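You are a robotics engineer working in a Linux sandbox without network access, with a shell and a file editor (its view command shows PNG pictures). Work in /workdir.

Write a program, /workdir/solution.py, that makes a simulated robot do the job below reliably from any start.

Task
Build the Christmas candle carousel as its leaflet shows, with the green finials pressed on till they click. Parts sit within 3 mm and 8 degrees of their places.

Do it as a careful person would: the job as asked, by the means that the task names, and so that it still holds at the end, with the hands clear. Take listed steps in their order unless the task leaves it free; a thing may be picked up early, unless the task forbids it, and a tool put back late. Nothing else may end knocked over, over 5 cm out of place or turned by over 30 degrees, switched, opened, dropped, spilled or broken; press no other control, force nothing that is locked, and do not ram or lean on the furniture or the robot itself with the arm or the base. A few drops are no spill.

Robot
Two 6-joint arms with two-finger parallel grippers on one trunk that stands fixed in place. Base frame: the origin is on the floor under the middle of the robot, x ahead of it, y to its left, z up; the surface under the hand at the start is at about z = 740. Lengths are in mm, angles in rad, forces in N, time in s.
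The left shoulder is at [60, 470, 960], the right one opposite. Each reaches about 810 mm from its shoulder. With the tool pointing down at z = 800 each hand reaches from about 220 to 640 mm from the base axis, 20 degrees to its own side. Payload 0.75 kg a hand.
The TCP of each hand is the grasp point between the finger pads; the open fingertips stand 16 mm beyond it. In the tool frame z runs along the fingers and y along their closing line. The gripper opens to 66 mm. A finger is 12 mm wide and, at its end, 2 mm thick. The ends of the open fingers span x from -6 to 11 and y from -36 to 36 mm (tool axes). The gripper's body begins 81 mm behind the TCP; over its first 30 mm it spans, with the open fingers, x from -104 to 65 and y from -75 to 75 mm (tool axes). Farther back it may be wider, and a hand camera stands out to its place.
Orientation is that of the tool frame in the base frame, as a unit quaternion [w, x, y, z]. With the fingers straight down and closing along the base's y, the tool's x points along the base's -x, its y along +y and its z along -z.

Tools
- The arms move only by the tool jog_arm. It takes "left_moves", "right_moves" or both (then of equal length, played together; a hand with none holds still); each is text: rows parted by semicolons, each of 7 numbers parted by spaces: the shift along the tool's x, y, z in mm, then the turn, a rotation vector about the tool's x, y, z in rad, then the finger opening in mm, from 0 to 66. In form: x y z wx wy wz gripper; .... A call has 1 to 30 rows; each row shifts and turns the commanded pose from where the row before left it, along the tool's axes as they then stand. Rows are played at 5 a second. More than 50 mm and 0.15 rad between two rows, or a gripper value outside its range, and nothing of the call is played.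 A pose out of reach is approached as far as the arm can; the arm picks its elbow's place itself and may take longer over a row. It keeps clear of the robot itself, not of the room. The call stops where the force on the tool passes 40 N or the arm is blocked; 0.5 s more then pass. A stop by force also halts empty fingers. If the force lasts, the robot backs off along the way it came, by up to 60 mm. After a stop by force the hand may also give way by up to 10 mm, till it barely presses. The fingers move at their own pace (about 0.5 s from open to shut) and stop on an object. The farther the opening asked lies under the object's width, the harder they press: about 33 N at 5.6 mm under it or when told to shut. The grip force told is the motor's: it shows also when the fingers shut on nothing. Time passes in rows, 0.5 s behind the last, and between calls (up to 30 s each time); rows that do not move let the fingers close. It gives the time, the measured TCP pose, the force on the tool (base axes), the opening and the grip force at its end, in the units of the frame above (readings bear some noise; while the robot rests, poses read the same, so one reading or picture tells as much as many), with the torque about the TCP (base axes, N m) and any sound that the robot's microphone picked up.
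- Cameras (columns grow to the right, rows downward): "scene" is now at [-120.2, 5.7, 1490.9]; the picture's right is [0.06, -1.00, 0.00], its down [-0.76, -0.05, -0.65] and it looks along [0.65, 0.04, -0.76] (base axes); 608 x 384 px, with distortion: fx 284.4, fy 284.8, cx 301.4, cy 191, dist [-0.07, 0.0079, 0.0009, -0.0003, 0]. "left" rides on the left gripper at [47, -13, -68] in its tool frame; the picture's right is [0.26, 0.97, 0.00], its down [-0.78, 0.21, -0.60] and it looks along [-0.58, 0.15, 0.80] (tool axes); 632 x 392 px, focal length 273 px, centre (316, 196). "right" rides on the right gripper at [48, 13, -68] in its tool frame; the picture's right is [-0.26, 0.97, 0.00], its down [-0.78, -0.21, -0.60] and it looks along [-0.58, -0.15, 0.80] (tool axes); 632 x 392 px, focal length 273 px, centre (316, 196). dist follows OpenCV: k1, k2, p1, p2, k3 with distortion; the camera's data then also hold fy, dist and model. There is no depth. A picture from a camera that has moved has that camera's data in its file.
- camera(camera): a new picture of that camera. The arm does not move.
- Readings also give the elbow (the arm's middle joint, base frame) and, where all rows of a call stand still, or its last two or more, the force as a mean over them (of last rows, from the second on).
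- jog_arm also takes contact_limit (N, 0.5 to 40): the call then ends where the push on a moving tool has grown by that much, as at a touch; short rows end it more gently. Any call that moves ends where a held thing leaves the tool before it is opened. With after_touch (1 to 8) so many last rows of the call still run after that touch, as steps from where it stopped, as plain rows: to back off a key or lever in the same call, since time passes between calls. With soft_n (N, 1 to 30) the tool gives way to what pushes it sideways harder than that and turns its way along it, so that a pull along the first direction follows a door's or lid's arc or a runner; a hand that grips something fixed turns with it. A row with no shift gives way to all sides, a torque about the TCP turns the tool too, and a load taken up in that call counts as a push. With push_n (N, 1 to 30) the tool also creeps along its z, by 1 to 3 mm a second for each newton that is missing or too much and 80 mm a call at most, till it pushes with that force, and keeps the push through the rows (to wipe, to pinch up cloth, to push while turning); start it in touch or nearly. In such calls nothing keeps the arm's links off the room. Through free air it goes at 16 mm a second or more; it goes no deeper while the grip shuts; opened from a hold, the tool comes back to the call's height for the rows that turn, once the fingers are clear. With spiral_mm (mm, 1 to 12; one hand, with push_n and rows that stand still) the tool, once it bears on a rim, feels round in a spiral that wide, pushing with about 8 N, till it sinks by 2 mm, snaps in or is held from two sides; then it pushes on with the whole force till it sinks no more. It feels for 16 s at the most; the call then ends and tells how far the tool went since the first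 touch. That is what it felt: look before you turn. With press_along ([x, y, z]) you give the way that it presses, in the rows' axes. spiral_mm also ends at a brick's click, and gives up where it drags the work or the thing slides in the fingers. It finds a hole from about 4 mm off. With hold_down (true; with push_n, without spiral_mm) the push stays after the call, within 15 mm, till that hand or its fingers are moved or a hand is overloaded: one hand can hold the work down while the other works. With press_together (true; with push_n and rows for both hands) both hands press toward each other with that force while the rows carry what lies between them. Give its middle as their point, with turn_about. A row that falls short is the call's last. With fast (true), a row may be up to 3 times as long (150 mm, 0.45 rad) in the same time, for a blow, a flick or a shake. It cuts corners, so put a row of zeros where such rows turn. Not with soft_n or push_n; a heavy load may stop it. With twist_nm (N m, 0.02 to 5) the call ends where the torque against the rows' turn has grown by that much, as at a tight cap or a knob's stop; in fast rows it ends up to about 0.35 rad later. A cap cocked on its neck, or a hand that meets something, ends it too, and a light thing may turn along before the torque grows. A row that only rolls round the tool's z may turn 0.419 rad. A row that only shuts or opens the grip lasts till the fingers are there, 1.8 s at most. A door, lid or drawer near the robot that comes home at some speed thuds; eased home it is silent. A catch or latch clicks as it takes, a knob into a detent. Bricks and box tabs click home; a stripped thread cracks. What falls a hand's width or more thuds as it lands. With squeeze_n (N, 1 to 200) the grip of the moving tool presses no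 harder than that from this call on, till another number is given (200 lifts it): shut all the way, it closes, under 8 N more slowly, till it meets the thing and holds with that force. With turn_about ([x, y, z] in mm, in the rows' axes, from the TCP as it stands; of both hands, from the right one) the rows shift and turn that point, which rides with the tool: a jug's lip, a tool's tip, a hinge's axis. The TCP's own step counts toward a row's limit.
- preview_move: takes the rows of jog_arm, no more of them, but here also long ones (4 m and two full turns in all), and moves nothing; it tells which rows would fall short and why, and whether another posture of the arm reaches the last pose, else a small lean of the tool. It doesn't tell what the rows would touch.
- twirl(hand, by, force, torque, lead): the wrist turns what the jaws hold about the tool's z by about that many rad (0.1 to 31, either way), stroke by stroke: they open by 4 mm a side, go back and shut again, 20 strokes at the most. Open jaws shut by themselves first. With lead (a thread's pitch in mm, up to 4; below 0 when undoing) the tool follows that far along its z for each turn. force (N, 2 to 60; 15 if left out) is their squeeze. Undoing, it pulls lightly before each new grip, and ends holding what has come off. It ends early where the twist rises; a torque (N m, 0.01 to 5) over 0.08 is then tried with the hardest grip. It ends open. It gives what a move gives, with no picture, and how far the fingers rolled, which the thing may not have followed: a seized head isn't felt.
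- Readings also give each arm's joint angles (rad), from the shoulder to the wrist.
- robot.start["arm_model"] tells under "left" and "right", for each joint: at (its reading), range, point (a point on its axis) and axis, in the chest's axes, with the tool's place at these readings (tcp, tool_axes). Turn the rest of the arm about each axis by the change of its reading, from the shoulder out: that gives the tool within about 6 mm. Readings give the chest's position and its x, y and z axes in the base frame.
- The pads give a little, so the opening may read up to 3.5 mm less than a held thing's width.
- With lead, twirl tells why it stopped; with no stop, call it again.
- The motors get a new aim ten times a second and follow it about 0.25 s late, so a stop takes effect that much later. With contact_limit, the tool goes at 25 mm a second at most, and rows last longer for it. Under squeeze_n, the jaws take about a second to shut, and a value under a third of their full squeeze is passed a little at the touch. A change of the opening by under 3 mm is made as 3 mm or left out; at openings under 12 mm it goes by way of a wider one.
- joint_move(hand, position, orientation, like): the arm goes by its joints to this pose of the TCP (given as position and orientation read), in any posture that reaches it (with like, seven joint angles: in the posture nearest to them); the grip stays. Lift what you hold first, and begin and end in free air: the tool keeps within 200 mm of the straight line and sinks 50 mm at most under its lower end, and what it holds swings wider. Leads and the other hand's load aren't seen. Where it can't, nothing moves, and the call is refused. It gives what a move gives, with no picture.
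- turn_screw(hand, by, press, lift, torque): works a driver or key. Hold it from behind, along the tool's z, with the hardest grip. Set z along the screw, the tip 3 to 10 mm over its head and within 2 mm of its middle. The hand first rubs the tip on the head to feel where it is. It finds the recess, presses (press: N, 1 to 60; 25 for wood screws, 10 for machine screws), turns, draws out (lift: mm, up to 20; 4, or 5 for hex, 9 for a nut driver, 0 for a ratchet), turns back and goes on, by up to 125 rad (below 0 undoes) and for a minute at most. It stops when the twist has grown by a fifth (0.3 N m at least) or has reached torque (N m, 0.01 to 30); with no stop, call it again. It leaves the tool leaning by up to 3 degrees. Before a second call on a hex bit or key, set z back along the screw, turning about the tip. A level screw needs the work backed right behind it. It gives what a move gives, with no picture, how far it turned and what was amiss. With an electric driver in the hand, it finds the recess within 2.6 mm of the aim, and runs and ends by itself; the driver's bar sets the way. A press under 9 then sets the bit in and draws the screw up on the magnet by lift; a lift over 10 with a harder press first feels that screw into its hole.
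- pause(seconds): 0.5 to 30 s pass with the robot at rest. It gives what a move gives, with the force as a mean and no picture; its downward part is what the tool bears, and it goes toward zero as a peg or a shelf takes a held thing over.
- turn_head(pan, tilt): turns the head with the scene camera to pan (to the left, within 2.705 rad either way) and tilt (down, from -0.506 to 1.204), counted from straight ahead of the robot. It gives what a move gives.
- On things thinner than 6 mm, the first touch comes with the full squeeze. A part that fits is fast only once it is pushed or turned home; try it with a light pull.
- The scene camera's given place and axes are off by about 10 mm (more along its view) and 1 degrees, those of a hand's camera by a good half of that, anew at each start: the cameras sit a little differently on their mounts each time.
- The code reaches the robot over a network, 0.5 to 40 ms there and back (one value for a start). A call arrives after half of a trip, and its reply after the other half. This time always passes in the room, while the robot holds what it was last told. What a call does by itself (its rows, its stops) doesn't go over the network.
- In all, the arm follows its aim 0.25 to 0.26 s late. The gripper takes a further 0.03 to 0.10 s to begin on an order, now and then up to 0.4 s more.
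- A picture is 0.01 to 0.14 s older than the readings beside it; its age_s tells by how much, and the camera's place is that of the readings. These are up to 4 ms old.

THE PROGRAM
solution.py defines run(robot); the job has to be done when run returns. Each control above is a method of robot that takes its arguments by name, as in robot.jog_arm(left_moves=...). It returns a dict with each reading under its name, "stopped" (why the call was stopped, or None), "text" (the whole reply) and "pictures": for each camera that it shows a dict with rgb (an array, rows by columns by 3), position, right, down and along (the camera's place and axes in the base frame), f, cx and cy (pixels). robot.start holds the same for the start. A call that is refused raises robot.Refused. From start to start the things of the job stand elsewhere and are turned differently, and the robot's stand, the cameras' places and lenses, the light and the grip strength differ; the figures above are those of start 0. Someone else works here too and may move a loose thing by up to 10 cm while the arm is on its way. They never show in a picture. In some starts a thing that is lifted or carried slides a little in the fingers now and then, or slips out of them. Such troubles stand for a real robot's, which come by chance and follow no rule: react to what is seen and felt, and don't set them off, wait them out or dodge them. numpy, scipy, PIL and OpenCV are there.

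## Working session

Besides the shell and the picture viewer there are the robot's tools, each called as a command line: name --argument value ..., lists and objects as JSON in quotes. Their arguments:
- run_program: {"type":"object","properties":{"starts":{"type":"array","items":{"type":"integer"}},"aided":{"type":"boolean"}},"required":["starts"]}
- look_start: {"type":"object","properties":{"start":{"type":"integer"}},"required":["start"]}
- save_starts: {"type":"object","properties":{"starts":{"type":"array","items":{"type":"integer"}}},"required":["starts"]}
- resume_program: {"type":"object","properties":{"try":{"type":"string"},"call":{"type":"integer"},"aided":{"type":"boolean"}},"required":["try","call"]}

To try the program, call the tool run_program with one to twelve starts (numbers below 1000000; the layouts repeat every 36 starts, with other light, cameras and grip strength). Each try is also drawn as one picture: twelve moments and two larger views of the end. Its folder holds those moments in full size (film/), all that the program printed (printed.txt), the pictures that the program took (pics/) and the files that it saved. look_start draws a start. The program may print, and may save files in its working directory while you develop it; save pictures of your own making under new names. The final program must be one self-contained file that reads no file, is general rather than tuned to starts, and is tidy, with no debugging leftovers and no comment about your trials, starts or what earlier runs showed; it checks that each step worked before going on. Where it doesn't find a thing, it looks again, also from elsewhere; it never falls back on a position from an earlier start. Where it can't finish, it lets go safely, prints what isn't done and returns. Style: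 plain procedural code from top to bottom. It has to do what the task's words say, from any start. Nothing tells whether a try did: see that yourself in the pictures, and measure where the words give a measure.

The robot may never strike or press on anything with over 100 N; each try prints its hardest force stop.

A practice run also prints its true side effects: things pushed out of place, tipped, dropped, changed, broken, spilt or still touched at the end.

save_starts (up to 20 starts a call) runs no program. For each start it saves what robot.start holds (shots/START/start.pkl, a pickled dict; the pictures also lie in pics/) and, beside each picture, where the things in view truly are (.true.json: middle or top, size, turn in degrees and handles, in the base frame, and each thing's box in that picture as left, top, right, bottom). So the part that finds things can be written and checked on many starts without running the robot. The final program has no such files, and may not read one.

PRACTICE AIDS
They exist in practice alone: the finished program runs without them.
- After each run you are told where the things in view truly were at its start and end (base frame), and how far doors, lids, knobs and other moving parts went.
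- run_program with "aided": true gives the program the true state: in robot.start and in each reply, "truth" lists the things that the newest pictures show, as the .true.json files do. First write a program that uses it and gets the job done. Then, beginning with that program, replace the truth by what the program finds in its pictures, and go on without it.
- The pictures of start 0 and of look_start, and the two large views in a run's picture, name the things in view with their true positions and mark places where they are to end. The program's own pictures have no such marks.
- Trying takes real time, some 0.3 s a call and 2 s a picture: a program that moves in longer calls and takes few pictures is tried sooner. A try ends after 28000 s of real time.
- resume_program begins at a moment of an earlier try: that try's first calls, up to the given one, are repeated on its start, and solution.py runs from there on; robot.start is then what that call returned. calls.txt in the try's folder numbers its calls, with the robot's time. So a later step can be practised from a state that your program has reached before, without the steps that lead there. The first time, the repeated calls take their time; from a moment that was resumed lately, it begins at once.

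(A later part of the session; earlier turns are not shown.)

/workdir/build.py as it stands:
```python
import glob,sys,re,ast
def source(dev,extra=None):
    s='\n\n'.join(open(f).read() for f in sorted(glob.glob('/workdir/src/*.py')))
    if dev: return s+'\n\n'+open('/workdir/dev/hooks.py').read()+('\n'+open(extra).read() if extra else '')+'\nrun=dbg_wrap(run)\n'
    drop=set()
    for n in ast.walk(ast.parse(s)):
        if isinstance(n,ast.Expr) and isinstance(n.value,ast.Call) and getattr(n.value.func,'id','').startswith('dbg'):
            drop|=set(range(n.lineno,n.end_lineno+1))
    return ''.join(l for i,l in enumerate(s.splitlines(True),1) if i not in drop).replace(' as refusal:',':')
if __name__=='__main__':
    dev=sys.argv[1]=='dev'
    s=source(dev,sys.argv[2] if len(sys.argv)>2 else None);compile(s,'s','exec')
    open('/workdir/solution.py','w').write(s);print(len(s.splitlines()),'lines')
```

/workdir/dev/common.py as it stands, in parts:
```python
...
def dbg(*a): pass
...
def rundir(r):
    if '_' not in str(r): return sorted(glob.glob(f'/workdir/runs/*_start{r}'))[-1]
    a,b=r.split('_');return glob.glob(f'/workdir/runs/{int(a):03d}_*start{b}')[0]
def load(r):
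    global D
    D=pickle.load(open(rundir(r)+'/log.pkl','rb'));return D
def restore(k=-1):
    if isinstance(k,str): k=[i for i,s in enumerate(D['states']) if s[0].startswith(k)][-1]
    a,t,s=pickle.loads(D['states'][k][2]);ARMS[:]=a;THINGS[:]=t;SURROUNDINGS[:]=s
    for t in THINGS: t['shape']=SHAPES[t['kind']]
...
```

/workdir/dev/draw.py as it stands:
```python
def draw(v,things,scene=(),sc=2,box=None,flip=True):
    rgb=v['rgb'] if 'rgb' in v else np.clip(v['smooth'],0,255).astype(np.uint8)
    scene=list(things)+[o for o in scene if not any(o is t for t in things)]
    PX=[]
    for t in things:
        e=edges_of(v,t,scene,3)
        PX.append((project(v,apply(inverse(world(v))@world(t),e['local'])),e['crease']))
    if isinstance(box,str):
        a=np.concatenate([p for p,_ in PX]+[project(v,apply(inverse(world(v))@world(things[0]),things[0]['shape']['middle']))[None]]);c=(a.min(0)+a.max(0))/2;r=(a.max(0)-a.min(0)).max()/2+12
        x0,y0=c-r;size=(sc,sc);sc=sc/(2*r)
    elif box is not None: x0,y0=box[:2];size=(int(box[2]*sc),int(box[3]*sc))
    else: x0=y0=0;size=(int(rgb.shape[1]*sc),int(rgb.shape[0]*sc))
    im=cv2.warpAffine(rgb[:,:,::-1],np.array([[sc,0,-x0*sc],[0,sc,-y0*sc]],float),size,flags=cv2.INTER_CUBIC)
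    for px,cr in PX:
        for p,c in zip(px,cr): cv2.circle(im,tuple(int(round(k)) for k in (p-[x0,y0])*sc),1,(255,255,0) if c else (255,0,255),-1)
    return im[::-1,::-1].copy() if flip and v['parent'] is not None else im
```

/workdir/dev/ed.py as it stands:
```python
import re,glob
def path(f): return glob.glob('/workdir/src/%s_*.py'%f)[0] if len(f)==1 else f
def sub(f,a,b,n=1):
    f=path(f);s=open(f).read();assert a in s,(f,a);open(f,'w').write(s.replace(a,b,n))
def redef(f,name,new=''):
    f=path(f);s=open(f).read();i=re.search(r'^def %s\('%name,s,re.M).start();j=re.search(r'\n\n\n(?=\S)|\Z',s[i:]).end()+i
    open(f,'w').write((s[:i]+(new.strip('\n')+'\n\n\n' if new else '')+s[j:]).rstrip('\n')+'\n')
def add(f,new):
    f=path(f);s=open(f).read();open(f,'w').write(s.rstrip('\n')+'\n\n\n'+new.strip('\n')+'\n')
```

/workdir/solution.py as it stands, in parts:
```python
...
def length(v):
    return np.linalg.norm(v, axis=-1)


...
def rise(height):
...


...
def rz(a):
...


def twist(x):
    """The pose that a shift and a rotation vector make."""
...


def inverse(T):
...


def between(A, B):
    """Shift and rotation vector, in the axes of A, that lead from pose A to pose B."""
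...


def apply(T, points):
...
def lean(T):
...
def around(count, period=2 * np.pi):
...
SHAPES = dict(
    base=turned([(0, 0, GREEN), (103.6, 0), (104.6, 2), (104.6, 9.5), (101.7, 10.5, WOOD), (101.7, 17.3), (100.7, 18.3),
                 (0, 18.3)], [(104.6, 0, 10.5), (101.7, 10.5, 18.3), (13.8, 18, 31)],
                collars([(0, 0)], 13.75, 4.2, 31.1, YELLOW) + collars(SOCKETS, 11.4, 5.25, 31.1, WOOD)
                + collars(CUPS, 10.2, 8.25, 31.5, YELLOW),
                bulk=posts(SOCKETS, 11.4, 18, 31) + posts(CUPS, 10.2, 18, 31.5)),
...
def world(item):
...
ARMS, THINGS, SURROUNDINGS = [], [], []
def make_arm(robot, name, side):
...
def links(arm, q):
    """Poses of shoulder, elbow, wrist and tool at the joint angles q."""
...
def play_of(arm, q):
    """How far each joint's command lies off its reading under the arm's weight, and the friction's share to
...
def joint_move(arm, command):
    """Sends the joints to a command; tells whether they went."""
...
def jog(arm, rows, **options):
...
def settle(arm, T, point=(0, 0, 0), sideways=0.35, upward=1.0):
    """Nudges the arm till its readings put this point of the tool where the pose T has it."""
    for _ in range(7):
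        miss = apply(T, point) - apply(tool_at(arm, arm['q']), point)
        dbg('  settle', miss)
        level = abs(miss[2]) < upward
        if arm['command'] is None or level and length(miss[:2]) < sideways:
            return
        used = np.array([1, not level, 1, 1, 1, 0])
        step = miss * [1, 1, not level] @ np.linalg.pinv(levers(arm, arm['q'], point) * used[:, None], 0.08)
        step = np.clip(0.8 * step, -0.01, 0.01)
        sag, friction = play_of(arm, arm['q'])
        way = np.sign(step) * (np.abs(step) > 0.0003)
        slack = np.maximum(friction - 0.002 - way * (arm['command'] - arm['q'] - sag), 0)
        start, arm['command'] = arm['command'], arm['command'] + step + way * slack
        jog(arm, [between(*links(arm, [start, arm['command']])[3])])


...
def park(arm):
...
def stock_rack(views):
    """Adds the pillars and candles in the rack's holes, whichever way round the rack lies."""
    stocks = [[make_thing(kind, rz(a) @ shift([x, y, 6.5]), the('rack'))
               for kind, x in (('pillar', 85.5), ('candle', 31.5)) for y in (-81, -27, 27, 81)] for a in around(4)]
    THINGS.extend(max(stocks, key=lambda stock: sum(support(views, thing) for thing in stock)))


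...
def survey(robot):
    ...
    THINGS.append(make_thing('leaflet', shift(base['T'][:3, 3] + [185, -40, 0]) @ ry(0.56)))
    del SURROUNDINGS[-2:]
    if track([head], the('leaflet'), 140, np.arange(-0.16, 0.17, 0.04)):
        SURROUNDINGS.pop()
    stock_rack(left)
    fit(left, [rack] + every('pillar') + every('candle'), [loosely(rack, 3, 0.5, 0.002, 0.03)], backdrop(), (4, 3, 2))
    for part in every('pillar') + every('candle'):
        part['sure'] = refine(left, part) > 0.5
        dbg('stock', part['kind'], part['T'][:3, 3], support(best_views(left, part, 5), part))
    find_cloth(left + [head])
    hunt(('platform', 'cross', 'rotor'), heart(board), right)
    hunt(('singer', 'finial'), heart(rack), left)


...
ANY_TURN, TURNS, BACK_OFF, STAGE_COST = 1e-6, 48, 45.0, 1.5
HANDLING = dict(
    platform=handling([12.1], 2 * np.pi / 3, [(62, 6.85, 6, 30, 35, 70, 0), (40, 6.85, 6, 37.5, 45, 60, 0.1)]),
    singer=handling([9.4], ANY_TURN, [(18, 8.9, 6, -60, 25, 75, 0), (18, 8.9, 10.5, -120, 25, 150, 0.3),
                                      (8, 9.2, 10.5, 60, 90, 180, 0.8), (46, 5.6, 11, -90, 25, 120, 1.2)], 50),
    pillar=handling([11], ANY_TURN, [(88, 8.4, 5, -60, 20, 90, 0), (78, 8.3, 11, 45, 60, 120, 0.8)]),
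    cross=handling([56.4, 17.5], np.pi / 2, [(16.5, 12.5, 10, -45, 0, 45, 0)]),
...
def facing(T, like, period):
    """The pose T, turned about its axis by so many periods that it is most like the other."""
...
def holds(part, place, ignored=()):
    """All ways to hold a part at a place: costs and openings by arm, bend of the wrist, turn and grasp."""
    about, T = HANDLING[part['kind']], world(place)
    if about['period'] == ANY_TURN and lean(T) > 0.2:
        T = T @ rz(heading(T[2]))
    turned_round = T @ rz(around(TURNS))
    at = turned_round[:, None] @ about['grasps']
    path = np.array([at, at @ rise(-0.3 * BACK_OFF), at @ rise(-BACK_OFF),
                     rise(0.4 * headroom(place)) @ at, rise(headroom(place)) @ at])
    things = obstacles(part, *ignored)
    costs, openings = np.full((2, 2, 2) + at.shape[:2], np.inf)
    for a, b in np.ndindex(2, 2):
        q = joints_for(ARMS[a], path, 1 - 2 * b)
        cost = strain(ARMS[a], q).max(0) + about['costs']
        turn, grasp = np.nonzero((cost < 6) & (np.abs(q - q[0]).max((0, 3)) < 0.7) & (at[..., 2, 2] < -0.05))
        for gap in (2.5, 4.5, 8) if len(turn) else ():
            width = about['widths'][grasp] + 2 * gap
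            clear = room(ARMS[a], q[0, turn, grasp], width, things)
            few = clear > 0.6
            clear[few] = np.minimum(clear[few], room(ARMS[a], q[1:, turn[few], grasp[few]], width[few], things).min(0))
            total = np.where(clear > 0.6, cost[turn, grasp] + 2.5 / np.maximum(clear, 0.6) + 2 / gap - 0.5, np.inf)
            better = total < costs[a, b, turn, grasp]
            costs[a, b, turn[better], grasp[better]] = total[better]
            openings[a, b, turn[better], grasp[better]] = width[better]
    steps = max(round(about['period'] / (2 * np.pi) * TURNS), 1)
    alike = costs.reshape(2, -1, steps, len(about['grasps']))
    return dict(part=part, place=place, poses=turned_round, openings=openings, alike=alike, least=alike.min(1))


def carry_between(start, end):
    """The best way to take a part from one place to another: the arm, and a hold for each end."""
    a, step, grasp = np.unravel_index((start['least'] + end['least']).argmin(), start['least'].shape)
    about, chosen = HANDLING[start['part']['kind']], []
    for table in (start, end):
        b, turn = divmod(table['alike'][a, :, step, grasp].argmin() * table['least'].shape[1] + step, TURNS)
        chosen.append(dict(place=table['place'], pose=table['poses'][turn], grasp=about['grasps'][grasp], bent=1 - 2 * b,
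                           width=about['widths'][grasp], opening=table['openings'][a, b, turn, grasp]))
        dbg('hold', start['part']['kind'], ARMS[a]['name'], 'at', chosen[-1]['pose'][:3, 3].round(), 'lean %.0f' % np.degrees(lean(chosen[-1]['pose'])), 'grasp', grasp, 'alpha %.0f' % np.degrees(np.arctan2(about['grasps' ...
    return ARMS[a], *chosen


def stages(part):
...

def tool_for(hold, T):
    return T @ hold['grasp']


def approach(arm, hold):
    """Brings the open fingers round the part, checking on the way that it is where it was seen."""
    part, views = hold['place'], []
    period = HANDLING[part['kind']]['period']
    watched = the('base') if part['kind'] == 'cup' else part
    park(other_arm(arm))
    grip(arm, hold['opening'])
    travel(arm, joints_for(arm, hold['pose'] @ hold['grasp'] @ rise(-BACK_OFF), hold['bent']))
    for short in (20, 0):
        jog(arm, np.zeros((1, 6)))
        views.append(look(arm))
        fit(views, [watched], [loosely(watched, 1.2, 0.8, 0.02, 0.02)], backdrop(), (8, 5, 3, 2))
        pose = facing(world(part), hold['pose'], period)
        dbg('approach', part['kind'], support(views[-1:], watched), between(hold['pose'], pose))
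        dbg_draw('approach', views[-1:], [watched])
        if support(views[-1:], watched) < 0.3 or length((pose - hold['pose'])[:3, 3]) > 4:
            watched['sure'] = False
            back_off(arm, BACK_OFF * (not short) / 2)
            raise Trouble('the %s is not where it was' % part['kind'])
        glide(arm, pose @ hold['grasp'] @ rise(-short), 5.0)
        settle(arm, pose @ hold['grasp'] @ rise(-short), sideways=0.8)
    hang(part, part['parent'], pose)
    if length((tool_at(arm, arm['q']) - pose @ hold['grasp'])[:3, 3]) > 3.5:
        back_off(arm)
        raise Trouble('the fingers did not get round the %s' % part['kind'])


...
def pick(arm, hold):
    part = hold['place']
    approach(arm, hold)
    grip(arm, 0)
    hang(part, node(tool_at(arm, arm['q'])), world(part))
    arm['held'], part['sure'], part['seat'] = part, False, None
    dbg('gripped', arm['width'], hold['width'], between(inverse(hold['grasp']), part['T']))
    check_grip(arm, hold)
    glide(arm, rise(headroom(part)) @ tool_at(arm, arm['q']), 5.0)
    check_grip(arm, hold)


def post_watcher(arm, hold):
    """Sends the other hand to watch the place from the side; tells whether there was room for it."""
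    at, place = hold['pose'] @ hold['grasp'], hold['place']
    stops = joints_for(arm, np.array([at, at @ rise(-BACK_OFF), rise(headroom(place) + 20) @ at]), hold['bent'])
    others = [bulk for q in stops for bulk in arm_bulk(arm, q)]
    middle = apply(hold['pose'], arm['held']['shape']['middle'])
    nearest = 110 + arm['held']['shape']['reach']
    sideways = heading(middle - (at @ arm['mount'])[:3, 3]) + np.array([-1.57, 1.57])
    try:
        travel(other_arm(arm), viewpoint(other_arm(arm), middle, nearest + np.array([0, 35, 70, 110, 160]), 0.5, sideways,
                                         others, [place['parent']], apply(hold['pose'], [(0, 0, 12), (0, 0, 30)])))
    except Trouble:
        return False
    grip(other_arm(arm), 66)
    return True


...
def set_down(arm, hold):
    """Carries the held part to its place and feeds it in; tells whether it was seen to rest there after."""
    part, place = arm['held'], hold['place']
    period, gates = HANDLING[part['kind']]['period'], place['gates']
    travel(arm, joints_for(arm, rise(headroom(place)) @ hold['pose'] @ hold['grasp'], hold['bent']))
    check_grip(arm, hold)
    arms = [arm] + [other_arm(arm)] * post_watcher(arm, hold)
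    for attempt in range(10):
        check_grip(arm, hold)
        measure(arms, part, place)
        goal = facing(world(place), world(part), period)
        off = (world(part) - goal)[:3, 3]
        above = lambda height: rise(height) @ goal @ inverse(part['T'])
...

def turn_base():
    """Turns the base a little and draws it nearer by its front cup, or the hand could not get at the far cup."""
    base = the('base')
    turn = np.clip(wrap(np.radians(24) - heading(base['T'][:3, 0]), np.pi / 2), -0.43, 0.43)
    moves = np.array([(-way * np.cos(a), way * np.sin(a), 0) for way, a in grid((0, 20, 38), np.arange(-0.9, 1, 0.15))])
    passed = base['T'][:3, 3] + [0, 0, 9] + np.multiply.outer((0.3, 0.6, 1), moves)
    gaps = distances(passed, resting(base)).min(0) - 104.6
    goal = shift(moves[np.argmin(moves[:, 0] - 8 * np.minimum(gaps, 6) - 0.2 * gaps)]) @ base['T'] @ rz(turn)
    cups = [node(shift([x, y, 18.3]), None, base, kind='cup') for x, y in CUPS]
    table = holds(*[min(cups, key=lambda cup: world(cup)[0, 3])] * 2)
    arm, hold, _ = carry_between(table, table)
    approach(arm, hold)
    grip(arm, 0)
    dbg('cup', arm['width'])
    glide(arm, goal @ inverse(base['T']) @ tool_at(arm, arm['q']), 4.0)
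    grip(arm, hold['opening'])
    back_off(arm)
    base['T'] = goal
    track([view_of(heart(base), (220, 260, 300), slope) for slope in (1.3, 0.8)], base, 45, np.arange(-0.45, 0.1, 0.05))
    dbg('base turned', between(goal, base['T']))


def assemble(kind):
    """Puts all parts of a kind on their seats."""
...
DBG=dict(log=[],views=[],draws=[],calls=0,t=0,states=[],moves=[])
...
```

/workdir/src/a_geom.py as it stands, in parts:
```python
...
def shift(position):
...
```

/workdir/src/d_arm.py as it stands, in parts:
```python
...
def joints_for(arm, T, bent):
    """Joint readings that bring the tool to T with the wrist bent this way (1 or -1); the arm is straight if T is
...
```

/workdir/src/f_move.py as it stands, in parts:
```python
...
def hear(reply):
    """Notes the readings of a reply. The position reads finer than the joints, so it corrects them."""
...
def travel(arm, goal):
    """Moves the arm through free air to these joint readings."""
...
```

```bash
cd /workdir && grep -v '^  \|^Trace\|settle' runs/015_start0/log.txt | cut -c1-200
```

```text
[c8 v1] mount left [ 0.16  1.84 13.44  0.4   2.56 -1.55] 0.61
[c48 v13] offsets left 12 4.05 [ 0.    0.74  1.14 -3.11 46.66 59.14] [475.62 108.52 740.  ]
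[c52 v14] mount right [ -2.    -2.16 -13.44  -8.73  -5.07   3.79] 0.63
[c90 v26] offsets right 12 4.04 [  4.75  -7.35   1.98  14.23 -10.9    9.79] [480.52 114.04 740.  ]
[c123 v36] SAVE surveyed
[c123 v36] track rack [np.float64(0.66), np.float64(0.65)] [471.41 354.   756.33] by [ 2.98  4.91 -1.67]
[c123 v36] track board [np.float64(0.81), np.float64(0.81)] [ 448.06 -198.34  757.  ] by [-0.78 -2.93 -1.  ]
[c123 v36] track leaflet [np.float64(0.9)] [723.23 118.85 864.86] by [-22.08  48.34  -2.11]
[c123 v36] stock pillar [ 81.71 -81.02   5.67] 0.70
[c123 v36] stock pillar [ 81.24 -27.02   6.05] 0.82
[c123 v36] stock pillar [80.69 27.72  4.09] 0.58
[c123 v36] stock pillar [80.56 82.05  7.16] 0.43
[c123 v36] stock candle [ 26.68 -81.06   8.71] 0.56
[c123 v36] stock candle [ 26.32 -27.06   8.59] 0.49
[c123 v36] stock candle [26.42 26.87  7.88] 0.43
[c123 v36] stock candle [27.28 81.82  6.68] 0.25
[c123 v36] cloth 123 (array([414., 496., 750.]), array([744., 848., 840.]))
[c123 v36] spot platform [ 550. -126.  790.] 0.00 0.55
[c123 v36] spot cross [ 378. -132.  767.] 0.00 0.90
[c123 v36] spot rotor [ 471. -304.  778.] 1.00 0.89
[c123 v36] spot singer [420. 485. 746.] 90.00 0.89
[c123 v36] spot singer [456. 391. 769.] 0.00 0.68
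[c123 v36] spot finial [469. 259. 766.] 95.00 0.49
[c123 v36] spot finial [366. 358. 764.] 94.00 0.62
[c129 v38] spot singer [375. 283. 770.] 1.00 0.71
[c129 v38] spot finial [370. 251. 769.] 72.00 0.67
[c129 v38] spot finial [309. 495. 748.] 87.00 0.66
[c129 v38] SAVE found
[c129 v38] hold cup left at [392. 113. 758.] lean 0 grasp 4 alpha 0 bent 1 open 36.40 cost 0.40
[c129 v38] hold cup left at [392. 113. 758.] lean 0 grasp 4 alpha 0 bent 1 open 36.40 cost 0.40
[c133 v39] approach cup 0.84 [-0.5  -0.06 -0.61  0.   -0.    0.92]
[c138 v40] approach cup 0.70 [-0.47 -0.22 -0.39  0.   -0.    0.92]
[c140 v40] cup 20.80
[c149 v42] track base [np.float64(0.89), np.float64(0.89)] [451.63 100.58 757.07] by [ 8.68 -7.79  0.07]
[c149 v42] base turned [  4.76 -10.64   0.07   0.    -0.    -0.16]
[c149 v42] SAVE platform0
[c158 v44] track platform [np.float64(0.45), np.float64(0.65)] [ 549.58 -126.4   790.57] by [-0.12 -0.25  0.85]
[c158 v44] examine platform [ 549.57 -126.35  792.01] 0.04 0.68 moved [-0.12 -0.21  2.29]
[c158 v44] plan platform total [0.29] direct [0.29] pick [0.12] seat [0.16 0.08]
[c158 v44] hold platform right at [ 550. -126.  752.] lean 0 grasp 1 alpha 38 bent 1 open 29.70 cost 0.21
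[c158 v44] hold platform right at [452. 101. 777.] lean 0 grasp 1 alpha 38 bent 1 open 29.70 cost 0.08
[c164 v45] approach platform 0.71 [ 0.1   0.13  0.41  0.01 -0.02 -0.79]
[c167 v45] Traceback (most recent call last):
Refused: row 1 steps farther than a row can; nothing moved

[c167 v45] END calls 167 robot s 214.60 real 212.30 cpu 35.67
[c167 v45] SAVE end
```

View /workdir/runs/015_start0/film.png

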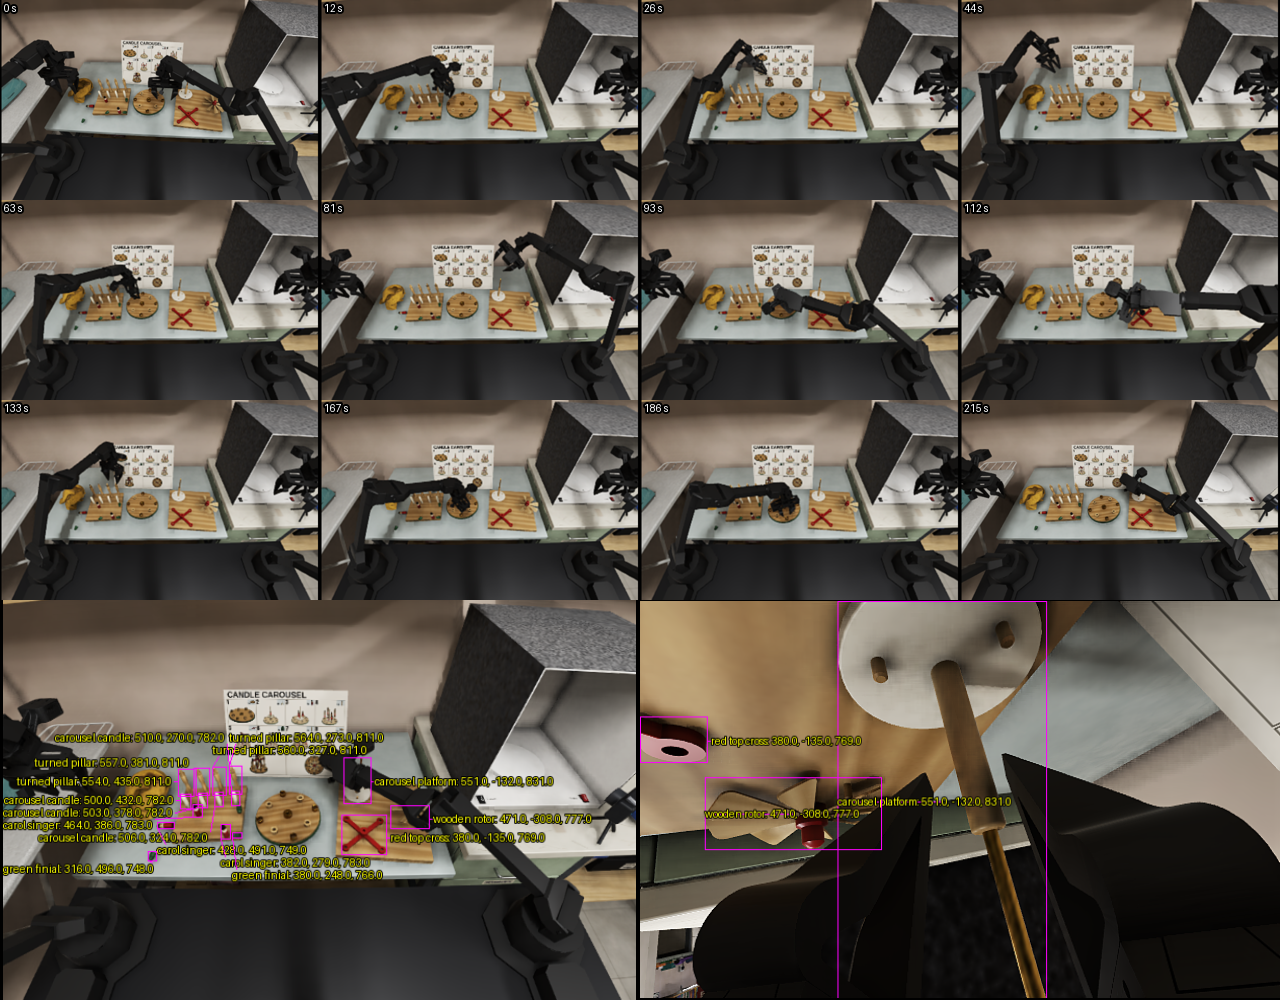

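```bash
cd /workdir && tail -5 runs/015_start0/calls.txt | cut -c1-160 && cat > tmp/e1.py <<'EOF'
import sys;sys.path.insert(0,'dev')
from ed import *
redef('j','carry_between','''
def carry_between(start, end):
    """The best way to take a part from one place to another: the arm, and a hold for each end."""
    a, step, grasp = np.unravel_index((start['least'] + end['least']).argmin(), start['least'].shape)
    about, chosen = HANDLING[start['part']['kind']], []
    for table in (start, end):
        b, turn = divmod(table['alike'][a, :, step, grasp].argmin() * table['least'].shape[1] + step, TURNS)
        chosen.append(dict(place=table['place'], tool=table['tools'][turn, grasp], bent=1 - 2 * b,
                           width=about['widths'][grasp], opening=table['openings'][a, b, turn, grasp]))
        dbg('hold', start['part']['kind'], ARMS[a]['name'], 'at', world(table['place'])[:3, 3].round(), 'lean %.0f' % np.degrees(lean(world(table['place']))), 'grasp', grasp, 'alpha %.0f' % np.degrees(np.arctan2(about['grasps'][grasp][0, 2], -about['grasps'][grasp][2, 2])), 'bent', 1 - 2 * b, 'open', chosen[-1]['opening'], 'cost', table['least'][a, step, grasp])
    return ARMS[a], *chosen
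''')
sub('j',"""    turned_round = T @ rz(around(TURNS))
    at = turned_round[:, None] @ about['grasps']
""","""    at = T @ rz(around(TURNS))[:, None] @ about['grasps']
""")
sub('j','poses=turned_round','tools=at')
redef('k','tool_for')
sub('k',"""    part, views = hold['place'], []
    period = HANDLING[part['kind']]['period']
""","""    part, views = hold['place'], []
    period, seen = HANDLING[part['kind']]['period'], world(part)
""")
sub('k',"hold['pose'] @ hold['grasp'] @ rise(-BACK_OFF), hold['bent']))","hold['tool'] @ rise(-BACK_OFF), hold['bent']))")
sub('k',"""        pose = facing(world(part), hold['pose'], period)
""","""        pose = facing(world(part), seen, period)
        at = pose @ inverse(seen) @ hold['tool']
""")
sub('k',"between(hold['pose'], pose)","between(seen, pose)")
sub('k',"(pose - hold['pose'])","(pose - seen)")
sub('k',"pose @ hold['grasp']","at",9)
sub('k',"between(inverse(hold['grasp']), part['T'])","part['T'][:3, 3]")
sub('k',"at, place = hold['pose'] @ hold['grasp'], hold['place']","at, place = hold['tool'], hold['place']")
sub('k',"apply(hold['pose'], arm","apply(world(place), arm")
sub('k',"apply(hold['pose'], [(0","apply(world(place), [(0")
sub('k',"@ hold['pose'] @ hold['grasp'], hold['bent']","@ hold['tool'], hold['bent']")
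redef('f','follow','''
def steer(arm, commands, **options):
    """Leads the joints' command from where it is through these. Returns the last reply."""
    poses = links(arm, [arm['command'], *commands])[3]
    rows = []
    for start, end in zip(poses, poses[1:]):
        step = between(start, end)
        count = int(max(length(step[:3]) / 49, length(step[3:]) / 0.148)) + 1
        rows += [between(twist(step * k / count), twist(step * (k + 1) / count)) for k in range(count)]
    arm['command'] = commands[-1]
    for first in range(0, len(rows), 30):
        reply = jog(arm, rows[first:first + 30], **options)
        if arm['command'] is None:
            break
    return reply


def follow(arm, path, **options):
    """Leads the joints through the readings on a path, allowing for sag and friction. Returns the last reply."""
    if arm['command'] is None and not joint_move(arm, arm['q'] + play_of(arm, arm['q'])[0]):
        arm['command'] = arm['q']
    commands, last = [arm['command']], arm['q']
    for q in path:
        sag, friction = play_of(arm, q)
        taut = np.clip(commands[-1] - last - sag, -friction, friction)
        moved = np.clip((q - last) / 0.0002, -1, 1)
        commands.append(q + sag + moved * friction + (1 - np.abs(moved)) * taut)
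        last = q
    return steer(arm, commands[1:], **options)
''')
sub('f',"""        start, arm['command'] = arm['command'], arm['command'] + step + way * slack
        jog(arm, [between(*links(arm, [start, arm['command']])[3])])
""","""        steer(arm, [arm['command'] + step + way * slack])
""")
sub('h',"('pillar', 85.5), ('candle', 31.5)","('pillar', 81), ('candle', 27)")
sub('z',"""    turn_base()
    for kind in ('platform', 'singer', 'pillar', 'cross', 'finial', 'candle', 'rotor'):
        assemble(kind)
    for arm in ARMS:
        park(arm)""","""    turn_base()
    build()


def build():
    for kind in ('platform', 'singer', 'pillar', 'cross', 'finial', 'candle', 'rotor'):
        assemble(kind)
    for arm in ARMS:
        park(arm)""")
EOF
python3 tmp/e1.py && cat > dev/resume.py <<'EOF'
# resume.py RUN TAG 'code'  -> builds solution.py that restores the state and runs code
from common import *
import base64,zlib,subprocess
D=load(sys.argv[1]);tag,call,state=[s for s in D['states'] if s[0]==sys.argv[2]][-1]
code=sys.argv[3] if len(sys.argv)>3 else 'build()'
open('/workdir/tmp/x_resume.py','w').write(f'''
import base64,zlib
def run(robot):
    a,t,s=pickle.loads(zlib.decompress(base64.b64decode({base64.b64encode(zlib.compress(state))!r})))
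    ARMS[:]=a;THINGS[:]=t;SURROUNDINGS[:]=s
    for x in THINGS: x['shape']=SHAPES[x['kind']]
    for x in ARMS:
        x['robot']=robot
        for k,v in make_arm(robot,x['name'],x['side']).items(): x.setdefault(k,v)
    DBG['calls']={call}
    {code}
''')
subprocess.run(['python3','/workdir/build.py','dev','/workdir/tmp/x_resume.py']);print(rundir(sys.argv[1]),'call',call)
EOF
python3 dev/resume.py 15_0 platform0
```

```text
162 207.6 s joint_move
163 208.3 s jog_arm
164 208.3 s camera
165 213.9 s jog_arm
166 214.6 s jog_arm
1723 lines
/workdir/runs/015_start0 call 149
```

resume_program --try "015_start0" --call 149

```text
start 0: the program ran to its end; ended at 289 s after 101 calls; force stops 0; side effects: carousel singer is still touched; picture: runs/016_start0/film.png
truly, at the start (base frame, mm): turned pillar middle [554.0, 435.0, 811.0], turned -87.0 degrees; carousel candle middle [500.0, 432.0, 782.0], turned -87.0 degrees; turned pillar middle [557.0, 381.0, 811.0], turned -87.0 degrees; carousel candle middle [503.0, 378.0, 782.0], turned -87.0 degrees; turned pillar middle [560.0, 327.0, 811.0], turned -87.0 degrees; carousel candle middle [506.0, 324.0, 782.0], turned -87.0 degrees; turned pillar middle [564.0, 273.0, 811.0], turned -87.0 degrees; carousel candle middle [510.0, 270.0, 782.0], turned -87.0 degrees; carol singer middle [464.0, 386.0, 783.0], turned -158.0 degrees; carol singer middle [428.0, 491.0, 749.0], turned 1.0 degrees; carol singer middle [382.0, 279.0, 783.0], turned -100.0 degrees; carousel platform middle [552.0, -131.0, 831.0], turned -95.0 degrees; red top cross middle [380.0, -135.0, 769.0], turned -95.0 degrees; wooden rotor middle [471.0, -308.0, 777.0], turned -90.0 degrees; green finial middle [316.0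, 496.0, 748.0], turned 109.0 degrees; green finial middle [380.0, 248.0, 766.0], turned 85.0 degrees
truly, at the end (base frame, mm): turned pillar middle [554.0, 435.0, 811.0], turned -87.0 degrees; carousel candle middle [500.0, 432.0, 782.0], turned -87.0 degrees; turned pillar middle [557.0, 381.0, 811.0], turned -87.0 degrees; carousel candle middle [503.0, 378.0, 782.0], turned -87.0 degrees; turned pillar middle [560.0, 327.0, 811.0], turned -87.0 degrees; carousel candle middle [506.0, 324.0, 782.0], turned -87.0 degrees; turned pillar middle [564.0, 273.0, 811.0], turned -87.0 degrees; carol singer middle [464.0, 386.0, 783.0], turned -158.0 degrees; carol singer middle [428.0, 491.0, 749.0], turned 1.0 degrees; carol singer middle [386.0, 274.0, 857.0], turned -100.0 degrees; carousel platform middle [456.0, 96.0, 846.0], turned -136.0 degrees; red top cross middle [380.0, -135.0, 769.0], turned -95.0 degrees; wooden rotor middle [471.0, -308.0, 777.0], turned -90.0 degrees; green finial middle [316.0, 496.0, 748.0], turned 109.0 degrees; green finial middle [380.0, 248.0, 766.0], turned 85.0 degrees; green finial middle [372.0, 356.0, 766.0], turned 131.0 degrees

    build()
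    ~~~~~^^
  File "solution.py", line 1670, in build
    assemble(kind)
    ~~~~~~~~^^^^^^
  File "solution.py", line 1656, in assemble
    if set_down(arm, put) and put['place'] is seat:
       ~~~~~~~~^^^^^^^^^^
  File "solution.py", line 1566, in set_down
    travel(arm, joints_for(arm, rise(headroom(place)) @ hold['tool'], hold['bent']))
    ~~~~~~^^^^^^^^^^^^^^^^^^^^^^^^^^^^^^^^^^^^^^^^^^^^^^^^^^^^^^^^^^^^^^^^^^^^^^^^^^
  File "solution.py", line 797, in travel
    raise Trouble('the %s arm did not get there' % arm['name'])
<run_path>.Trouble: the left arm did not get there

[c250 v21] END calls 250 robot s 288.60 real 104.62 cpu 8.04
```

```bash
cd /workdir && cat > lg <<'EOF'
#!/bin/bash
# lg RUN [from-pattern]
f=$(ls -d /workdir/runs/$(printf %03d ${1%_*})_*start${1#*_})/log.txt
sed -n "/${2:-.}/,\$p" $f | grep -v "^  \|^Trace\|^$\|${X:-settle}" | sed 's/np.float64//g;s/  */ /g;s/\[ /[/g;s/ \]/]/g' | cut -c1-${W:-190}
EOF
chmod +x lg; X=zzz ./lg 16_0
```

```text
[c149 v-1] SAVE platform0
[c158 v1] track platform [(0.39), (0.4)] [549.69 -126.14 789.72] by [0. 0. 0.]
[c158 v1] examine platform [549.4 -126.17 803.25] 0.04 0.89 moved [-0.29 -0.03 13.53]
[c158 v1] plan platform total [0.29] direct [0.29] pick [0.11] seat [0.16 0.08]
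[c158 v1] hold platform right at [549. -126. 763.] lean 0 grasp 1 alpha 38 bent 1 open 29.70 cost 0.21
[c158 v1] hold platform right at [452. 101. 777.] lean 0 grasp 1 alpha 38 bent 1 open 29.70 cost 0.08
[c162 v2] approach platform 0.89 [0.66 0.27 -0.34 -0. 0. -0.]
[c163 v2] settle [0.74 1.46 1.77]
[c164 v2] settle [-0.26 -0.03 -0.16]
[c166 v3] approach platform 0.87 [0.6 0.11 -0.38 -0. 0. -0.]
[c167 v3] settle [1.65 1.36 1.4]
[c168 v3] settle [-0.54 -0.44 0.27]
[c169 v3] gripped 12.80 13.70 [40.9 0.77 54.35]
[c176 v5] measure platform 0.91 base 0.89 shift [0.54 -0.51 0.1 -0. 0. -0.01] off [-2.14 -1.19 25.35 -0.01 0.01 -0.] F [-10.4 -16.7 -0.5]
[c179 v7] measure platform 0.89 base 0.91 shift [-0. -0.01 0.01 0. -0. -0.] off [-1.18 -0.12 15. -0. 0. -0.] F [0.4 1.6 4.4]
[c180 v7] settle [1.26 0.48 0.8]
[c181 v7] settle [-0.04 0.31 3.29]
[c182 v7] settle [1.67 2.07 5.51]
[c183 v7] settle [0.68 1.01 1.7]
[c184 v7] settle [-0.55 -0.66 -2.43]
[c185 v7] settle [-1.94 -1.31 -2.84]
[c186 v7] settle [-0.84 -0.52 0.17]
[c188 v7] settle [-1.07 -0.96 -4.43]
[c189 v7] settle [-1.07 -0.96 -4.43]
[c190 v7] settle [-0.45 -0.45 -4.32]
[c191 v7] settle [-0.44 -0.45 -4.22]
[c192 v7] settle [-0.45 -0.36 -4.21]
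[c194 v9] measure platform 0.90 base 0.91 shift [2.17 1.48 0.13 0.03 -0.04 -0.01] off [2.64 1.68 12.16 0.02 -0.04 -0.01] F [5.4 5.2 5.2]
[c196 v9] settle [1.23 1.11 2.89]
[c197 v9] settle [0.09 -0.74 -0.93]
[c198 v9] settle [-0.33 0.01 -1.13]
[c199 v9] settle [-1.39 -1.24 -1.85]
[c200 v9] settle [0.74 1.85 1.89]
[c201 v9] settle [0.25 1.38 3.09]
[c202 v9] settle [0.19 0.22 2.47]
[c204 v9] settle [0.92 0.65 1.49]
[c205 v9] settle [0.91 0.64 1.99]
[c206 v9] settle [0.25 0.38 5.17]
[c208 v11] measure platform 0.89 base 0.92 shift [0.46 0.48 0.03 0.01 -0.01 -0.] off [0.27 0.18 2.25 0.01 -0.01 0.] F [3.1 5.9 3.1]
[c209 v11] down [0.07 0.17 1.35] [-14.5 -21. 2.6]
[c213 v13] measure platform 0.90 base 0.92 shift [-0.18 0.12 1.33 -0. 0. 0.] off [-0.18 0.12 1.33 -0. 0. 0.] F [15.7 21.4 -2.3]
[c213 v13] RESULT platform True 0.88 [-0.18 0.12 1.33 -0. 0. 0.]
[c213 v13] SAVE singer0
[c221 v15] track singer [(0.87), (0.87)] [419.86 483.91 748.13] by [-0.65 -1. 2.54]
[c221 v15] examine singer [419.84 483.86 748.15] 90.65 0.88 moved [-0.64 -1.05 2.47]
[c227 v17] track singer [(0.63), (0.64)] [456.45 391.73 771.02] by [0.86 0.57 1.59]
[c227 v17] examine singer [456.78 391.88 771.09] 2.68 0.63 moved [0.89 0.48 1.65]
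[c233 v19] track singer [(0.79), (0.78)] [375.59 282.89 770.25] by [0.33 -0.14 -0.25]
[c233 v19] examine singer [375.57 282.9 770.23] 1.28 0.79 moved [0.2 -0.07 -0.27]
[c233 v19] plan singer total [inf 1.39 1.04] direct [inf 1.39 1.04] pick [inf 0.23 0.26] seat [0.55 2.7]
[c233 v19] hold singer left at [376. 283. 756.] lean 1 grasp 14 alpha 45 bent 1 open 33.80 cost 0.49
[c233 v19] hold singer left at [482. 108. 778.] lean 0 grasp 14 alpha 45 bent 1 open 33.80 cost 0.55
[c238 v20] approach singer 0.78 [-0.79 -0.71 -0.25 0. 0.02 -0.]
[c239 v20] settle [-0.21 1.21 -1.53]
[c240 v20] settle [-0.29 -0.48 0.54]
[c242 v21] approach singer 0.72 [-0.73 -0.66 -0.54 0. 0.02 -0.]
[c243 v21] settle [-0.51 0.72 -0.64]
[c244 v21] settle [1.48 -1.65 1.1]
[c245 v21] settle [0.48 -1.16 0.31]
[c246 v21] settle [-0.13 -0.39 0.36]
[c247 v21] gripped 17.50 17.80 [15.11 0.06 18.19]
[c250 v21] REFUSED left it found no way there; nothing moved [-0.46 0.63 1.01 -0.79 1.42 1.9]
[c250 v21] Traceback (most recent call last):
<run_path>.Trouble: the left arm did not get there
[c250 v21] END calls 250 robot s 288.60 real 104.62 cpu 8.04
[c250 v21] SAVE end
```

```bash
cd /workdir && cat > dev/t_joints.py <<'EOF'
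# t_joints.py RUN arm from to : command and reading steps per call
from common import *
D=load(sys.argv[1]);restore();arm=ARMS[sys.argv[2]=='right'];c0=D['calls']-len(D['moves'])
def series(D,arm):
    T=None;c0=D['calls']-len(D['moves'])
    raw=dict(arm,offsets=np.zeros(6),flange=np.eye(4),footing=np.eye(4),trim=np.eye(4))
    for i,(n,k,r) in enumerate(D['moves'],c0+1):
        if n=='joint_move' and k['hand']==arm['name']:
            T=shift(k['position']);T[:3,:3]=Rotation.from_quat(np.roll(k['orientation'],-1)).as_matrix();rows=0
        elif n=='jog_arm' and arm['name']+'_moves' in k and T is not None:
            rows=[np.array(x.split(),float) for x in k[arm['name']+'_moves'].split(';')]
            for x in rows: T=T@twist(x[:6])
            rows=len(rows)
        else: continue
        hear(r);yield i,rows,joints_for(raw,T,np.sign(arm['q'][4])),arm['q'],r
pc=pq=0
np.set_printoptions(precision=1,formatter=dict(float=lambda x:'%5.1f'%x))
for i,rows,c,q,r in series(D,arm):
    if int(sys.argv[3])<=i<=int(sys.argv[4]):
        sag,fr=play_of(arm,q)
        print(i,rows,'dc',((c-pc)*1e3)[:5],'dq',((q-pq)*1e3)[:5],'taut',((c-q-sag)*1e3)[:5])
        last=fr
    pc,pq=c,q
print(last*1e3)
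EOF
python3 dev/t_joints.py 16_0 right 162 211;python3 dev/t_joints.py 16_0 left 238 249
```

```text
162 1 dc [  0.0   0.0   0.0   0.0   0.0] dq [  0.4  -0.5   2.5   2.2  -1.6] taut [ -4.7 -19.4   4.9   7.2  -1.3]
164 7 dc [ 33.3  94.4 -32.6   5.9 -36.7] dq [ 24.8  54.1 -21.5   8.1 -32.5] taut [  3.8  21.2  -6.4   5.1  -5.5]
165 1 dc [  1.4 -42.5  -2.6   1.0  -1.6] dq [  0.9  -0.0  -4.7   4.0  -0.8] taut [  4.3 -21.3  -4.3   2.1  -6.3]
166 1 dc [  0.0   0.0   0.0   0.0   0.0] dq [  0.1   0.2  -2.8   0.2  -0.8] taut [  4.1 -21.5  -1.4   1.9  -5.5]
168 6 dc [ 20.0  83.2 -20.1   3.2 -25.9] dq [ 20.8  36.0  -6.5   4.5 -30.7] taut [  3.4  25.9 -15.1   0.6  -0.7]
169 1 dc [  0.9   0.5  -4.0   1.1  -3.5] dq [  1.3   4.8 -12.2   0.2  -0.5] taut [  3.0  21.7  -6.9   1.5  -3.7]
170 2 dc [  0.0   0.0   0.0   0.0   0.0] dq [  0.9   0.1  -0.1   0.2  -2.0] taut [  2.1  21.6  -6.8   1.3  -1.7]
171 7 dc [  0.3 -86.4 -15.1 -26.0  50.0] dq [  0.8 -39.8 -12.3 -21.2  41.5] taut [  1.6 -25.1  -9.5  -3.6   6.9]
172 0 dc [561.7 -49.2 -204.5 -782.8 -360.3] dq [560.3 -90.3 -201.0 -773.1 -355.3] taut [  3.0  16.6 -12.2  -7.9   4.7]
173 0 dc [ -0.0 195.5 -37.3   0.0   6.0] dq [ -0.4 193.0 -43.5  -3.7  10.0] taut [  3.3  20.5  -6.3  -4.2   0.1]
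178 4 dc [ -7.7  15.2  23.7   9.4 -42.3] dq [ -1.0  14.9   9.2   1.8 -30.9] taut [ -3.4  20.9   8.2   3.3 -11.2]
181 2 dc [ -0.6   3.2  -0.7   1.5  -1.1] dq [  0.1   2.2   0.5   0.0  -1.7] taut [ -4.1  21.9   7.1   4.8 -10.6]
182 1 dc [ -1.0   0.0   1.8  -0.1  -6.3] dq [ -1.6   2.7   5.1  -0.1 -12.6] taut [ -3.5  19.1   3.8   4.9  -4.2]
183 1 dc [  0.3 -45.1   0.3   0.0   7.2] dq [ -0.4   0.4   2.7   4.9   6.6] taut [ -2.8 -26.3   1.4  -0.0  -3.8]
184 1 dc [ -0.2  -4.1  -6.7  -0.2  -1.6] dq [ -0.2  -2.3  -6.6  -0.0   4.1] taut [ -2.9 -28.1   1.2  -0.2  -9.5]
185 1 dc [ -0.0  -0.7  -5.0  -0.0  -1.5] dq [ -0.1  -3.1  -4.4  -0.0  -1.1] taut [ -2.7 -25.6   0.7  -0.2  -9.8]
186 1 dc [  0.1  49.4   2.4   0.1   0.1] dq [ -0.5  -0.0   1.4  -2.7  -7.5] taut [ -2.1  23.8   1.7   2.6  -2.2]
187 1 dc [  3.4   0.8   3.6   0.3   5.9] dq [  0.1   2.1   4.2   2.0  -1.4] taut [  1.2  22.6   1.1   0.9   5.1]
188 1 dc [  0.6   0.0  -4.6   0.0   5.2] dq [  0.0   0.2  -0.3   0.0   2.6] taut [  1.7  22.4  -3.2   1.0   7.6]
189 5 dc [  1.5   8.0  14.8  -5.7 -23.9] dq [  1.5   1.8   5.2  -7.1 -12.4] taut [  1.7  28.6   6.4   2.3  -3.8]
190 1 dc [  0.6  -0.0 -10.8  -0.1  12.7] dq [  0.0   0.0   0.0   0.0   0.0] taut [  2.3  28.6  -4.3   2.3   8.9]
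191 1 dc [  0.6  -0.0  -2.4  -0.1   8.1] dq [  0.5   1.8  -5.5   0.1   9.3] taut [  2.4  26.8  -1.2   2.1   7.6]
192 1 dc [  0.2  -0.0  -1.8  -0.0   3.6] dq [ -0.0   0.2  -0.0   0.0  -0.1] taut [  2.7  26.6  -3.0   2.1  11.3]
193 1 dc [  0.2   0.0  -1.0  -0.0   3.6] dq [  0.5  -0.2   0.4  -2.1   0.0] taut [  2.4  26.8  -4.4   4.1  14.8]
196 2 dc [ -0.1 -54.0  -2.6  -1.4  -5.5] dq [  1.0  -1.2  -0.9   5.2   4.6] taut [  1.3 -26.0  -6.0  -2.5   4.7]
197 4 dc [ -9.7  80.7 -82.1  32.1  92.3] dq [ -4.7  31.0 -75.4  22.7  90.6] taut [ -3.7  24.0 -12.7   6.9   6.2]
198 1 dc [ -0.4 -47.6  -2.1  -0.2  -8.6] dq [  0.3  -0.4  -9.4   0.1   2.6] taut [ -4.4 -23.2  -5.4   6.6  -5.0]
199 1 dc [ -0.5  -0.0  -0.8  -0.2   8.6] dq [ -1.8  -0.8   0.3   3.1   1.8] taut [ -3.1 -22.4  -6.4   3.3   1.8]
200 1 dc [  0.3  45.4   0.1   0.1  -3.2] dq [ -0.9   0.4  -0.6   1.8  -6.7] taut [ -2.0  22.6  -5.7   1.6   5.3]
201 1 dc [  2.8   0.1  10.5   0.2   2.9] dq [  0.0  -0.5   8.2   0.4   6.4] taut [  0.8  23.2  -3.5   1.4   1.8]
202 1 dc [  0.4  -0.0  -2.8   0.1  -5.8] dq [ -0.1   8.5 -13.5  -0.0   7.7] taut [  1.3  14.8   7.2   1.5 -11.7]
203 1 dc [  0.6 -39.1 -10.7   0.1  -0.5] dq [  0.7  -0.2  -0.1   1.7  -4.0] taut [  1.3 -24.2  -3.4  -0.1  -8.1]
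204 1 dc [ -0.0  -3.0  -0.1  -0.0  10.2] dq [ -0.0  -3.7  -0.3  -2.0   0.0] taut [  1.3 -23.5  -3.2   1.9   2.1]
205 5 dc [  1.2  51.8  22.0  -5.0 -24.8] dq [  2.4   7.2  12.6  -6.9 -14.4] taut [  0.1  21.1   6.2   3.8  -8.3]
206 1 dc [ -0.9  -0.0   1.5  -0.0  -5.6] dq [ -0.0   0.5   0.8   0.0  -1.4] taut [ -0.8  20.6   6.9   3.8 -12.4]
207 1 dc [ -0.5   0.0   1.5  -0.0  -5.5] dq [ -0.8  -0.5  14.4  -0.2 -20.4] taut [ -0.5  21.2  -6.0   3.9   2.5]
210 3 dc [ -2.4  21.8 -32.5   2.0  30.3] dq [ -1.4   8.6 -16.8   7.1  15.0] taut [ -1.5  34.4 -21.8  -1.2  17.7]
211 2 dc [  0.0   0.0   0.0   0.0   0.0] dq [  0.0   8.0  -7.8  -0.0   7.9] taut [ -1.5  26.5 -13.9  -1.2   9.8]
[  2.3  23.8   4.0   2.1   2.8   1.8]
238 1 dc [  0.0   0.0   0.0   0.0   0.0] dq [ -0.1   2.4  -0.8  -0.2  -0.1] taut [  1.9  24.4 -10.1  -2.0   4.7]
240 6 dc [ 34.3  26.2  40.8  21.5 -57.2] dq [ 31.3  26.6  26.8  19.5 -50.1] taut [  4.8  24.0   3.7   0.2  -2.5]
241 1 dc [  1.3   2.8   1.0  -0.0  -0.7] dq [  3.1   3.7   2.9   0.9  -4.2] taut [  3.1  23.1   1.8  -0.8   1.0]
242 1 dc [  0.0   0.0   0.0   0.0   0.0] dq [  1.1   0.9  -0.1  -0.2   0.4] taut [  1.9  22.1   1.9  -0.5   0.6]
244 5 dc [ 26.5  14.5  32.9  23.2 -52.2] dq [ 25.6  17.3  26.7  20.9 -45.4] taut [  2.9  19.2   7.9   1.9  -6.2]
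245 1 dc [  0.1  -0.0   1.2  -0.2   8.5] dq [  0.3   0.4   9.9   0.1  -4.3] taut [  2.6  18.7  -0.8   1.6   6.5]
246 1 dc [ -0.1 -38.1  -4.3   1.1  -8.5] dq [  0.5  -0.4  -3.0   1.5   1.6] taut [  2.1 -18.9  -2.1   1.2  -3.6]
247 1 dc [ -3.0  -0.0  -1.6   0.1  -1.7] dq [  0.3  -1.1  -0.5   0.1  -4.0] taut [ -1.3 -17.8  -3.2   1.2  -1.3]
248 2 dc [  0.0   0.0   0.0   0.0   0.0] dq [ -0.1   0.3  -0.2  -0.0  -0.3] taut [ -1.1 -18.1  -3.0   1.2  -1.1]
249 7 dc [  1.9 -69.8  13.9 -13.1  52.6] dq [ -0.4 -65.2   7.9  -8.5  47.1] taut [  1.1 -23.0   3.2  -3.6   4.5]
[  2.3  19.6   4.0   2.1   2.8   1.8]
```

```bash
cd /workdir && cat dev/x_small.py; python3 - <<'EOF'
import sys;sys.path.insert(0,'dev')
from common import *
D=load('16_0');restore()
for i in (181,207):
    n,k,r=D['moves'][i-152];hear(r);print(n,k,ARMS[1]['q']);print(r['text'][:900])
EOF
```

```text
def run(robot):
    ARMS[:]=[make_arm(robot,'left',1),make_arm(robot,'right',-1)]
    hear(robot.start)
    find_layout(robot)
    b=heart(the('base'))
    SURROUNDINGS[-1]=node(shift([b[0]+150,b[1],TABLE_TOP])@ry(0.2)@shift([100,0,0]),slab(100,900,0,400))
    SURROUNDINGS.append(node(the('rack')['T'],slab(125,130,0,140)))
    SURROUNDINGS.append(node(the('board')['T'],slab(160,150,0,180)))
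    arm=ARMS[0];calibrate(arm);rng=np.random.default_rng(1);base=the('base')
    look_at(arm,heart(base),(190,220,250),0.8,-0.2)
    out=[];c0=arm['command'].copy();q0=arm['q'];fr=play_of(arm,q0)[1];c0=q0+play_of(arm,q0)[0];d=np.ones(6)
    for k in range(130):
        c=arm['command'].copy()
        d=np.where(c-c0>fr+.007,-1,np.where(c-c0<-fr-.007,1,d))
        c+=d*rng.uniform(.0003,.003,6)*[1,2.5,1,1,1,1]
        T=links(arm,[arm['command'],c])[3];arm['command']=c
        jog(arm,[between(*T)]+[np.zeros(6)]*(k>65))
        v=look(arm);tool=v['parent'];fit([v],[base],[(tool,[3,3,3,.01,.01,.01])],backdrop(),(4,3,2,2))
        out.append((c,arm['q'],joints_for(arm,tool['T'],wrist_bent(arm,q0))))
    DBG['small']=out;DBG['play']=play_of(arm,q0)Traceback (most recent call last):
  File "<stdin>", line 5, in <module>
  File "/workdir/src/f_move.py", line 7, in hear
    q = np.array(reply[name + '_joint angles'])[[0, 1, 3, 4, 5, 6]] * [mirror, 1, 1, mirror, 1, mirror]
                 ~~~~~^^^^^^^^^^^^^^^^^^^^^^^^
KeyError: 'left_joint angles'
```

```bash
cd /workdir && cat > tmp/exp.txt <<'EOF'
arm=ARMS[1];park(ARMS[0]);park(arm)
    q=np.array([0.95,0.45,0.95,-0.4,1.3,0.3]);travel(arm,q)
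    for k in range(8): jog(arm,np.zeros((1,6)))
    for k in range(3): jog(arm,np.zeros((8,6)))
    d=np.array([1,2,1,0,1,0])*1e-3
    for k in range(14): steer(arm,[arm['command']+d])
    for k in range(14): joint_move(arm,arm['command']+d)
    for k in range(4): joint_move(arm,arm['command'])
    for k in range(14): joint_move(arm,arm['command']-d*[1,-1,1,1,1,1])
EOF
python3 dev/resume.py 15_0 platform0 "$(cat tmp/exp.txt)"
```

```text
1731 lines
/workdir/runs/015_start0 call 149
```

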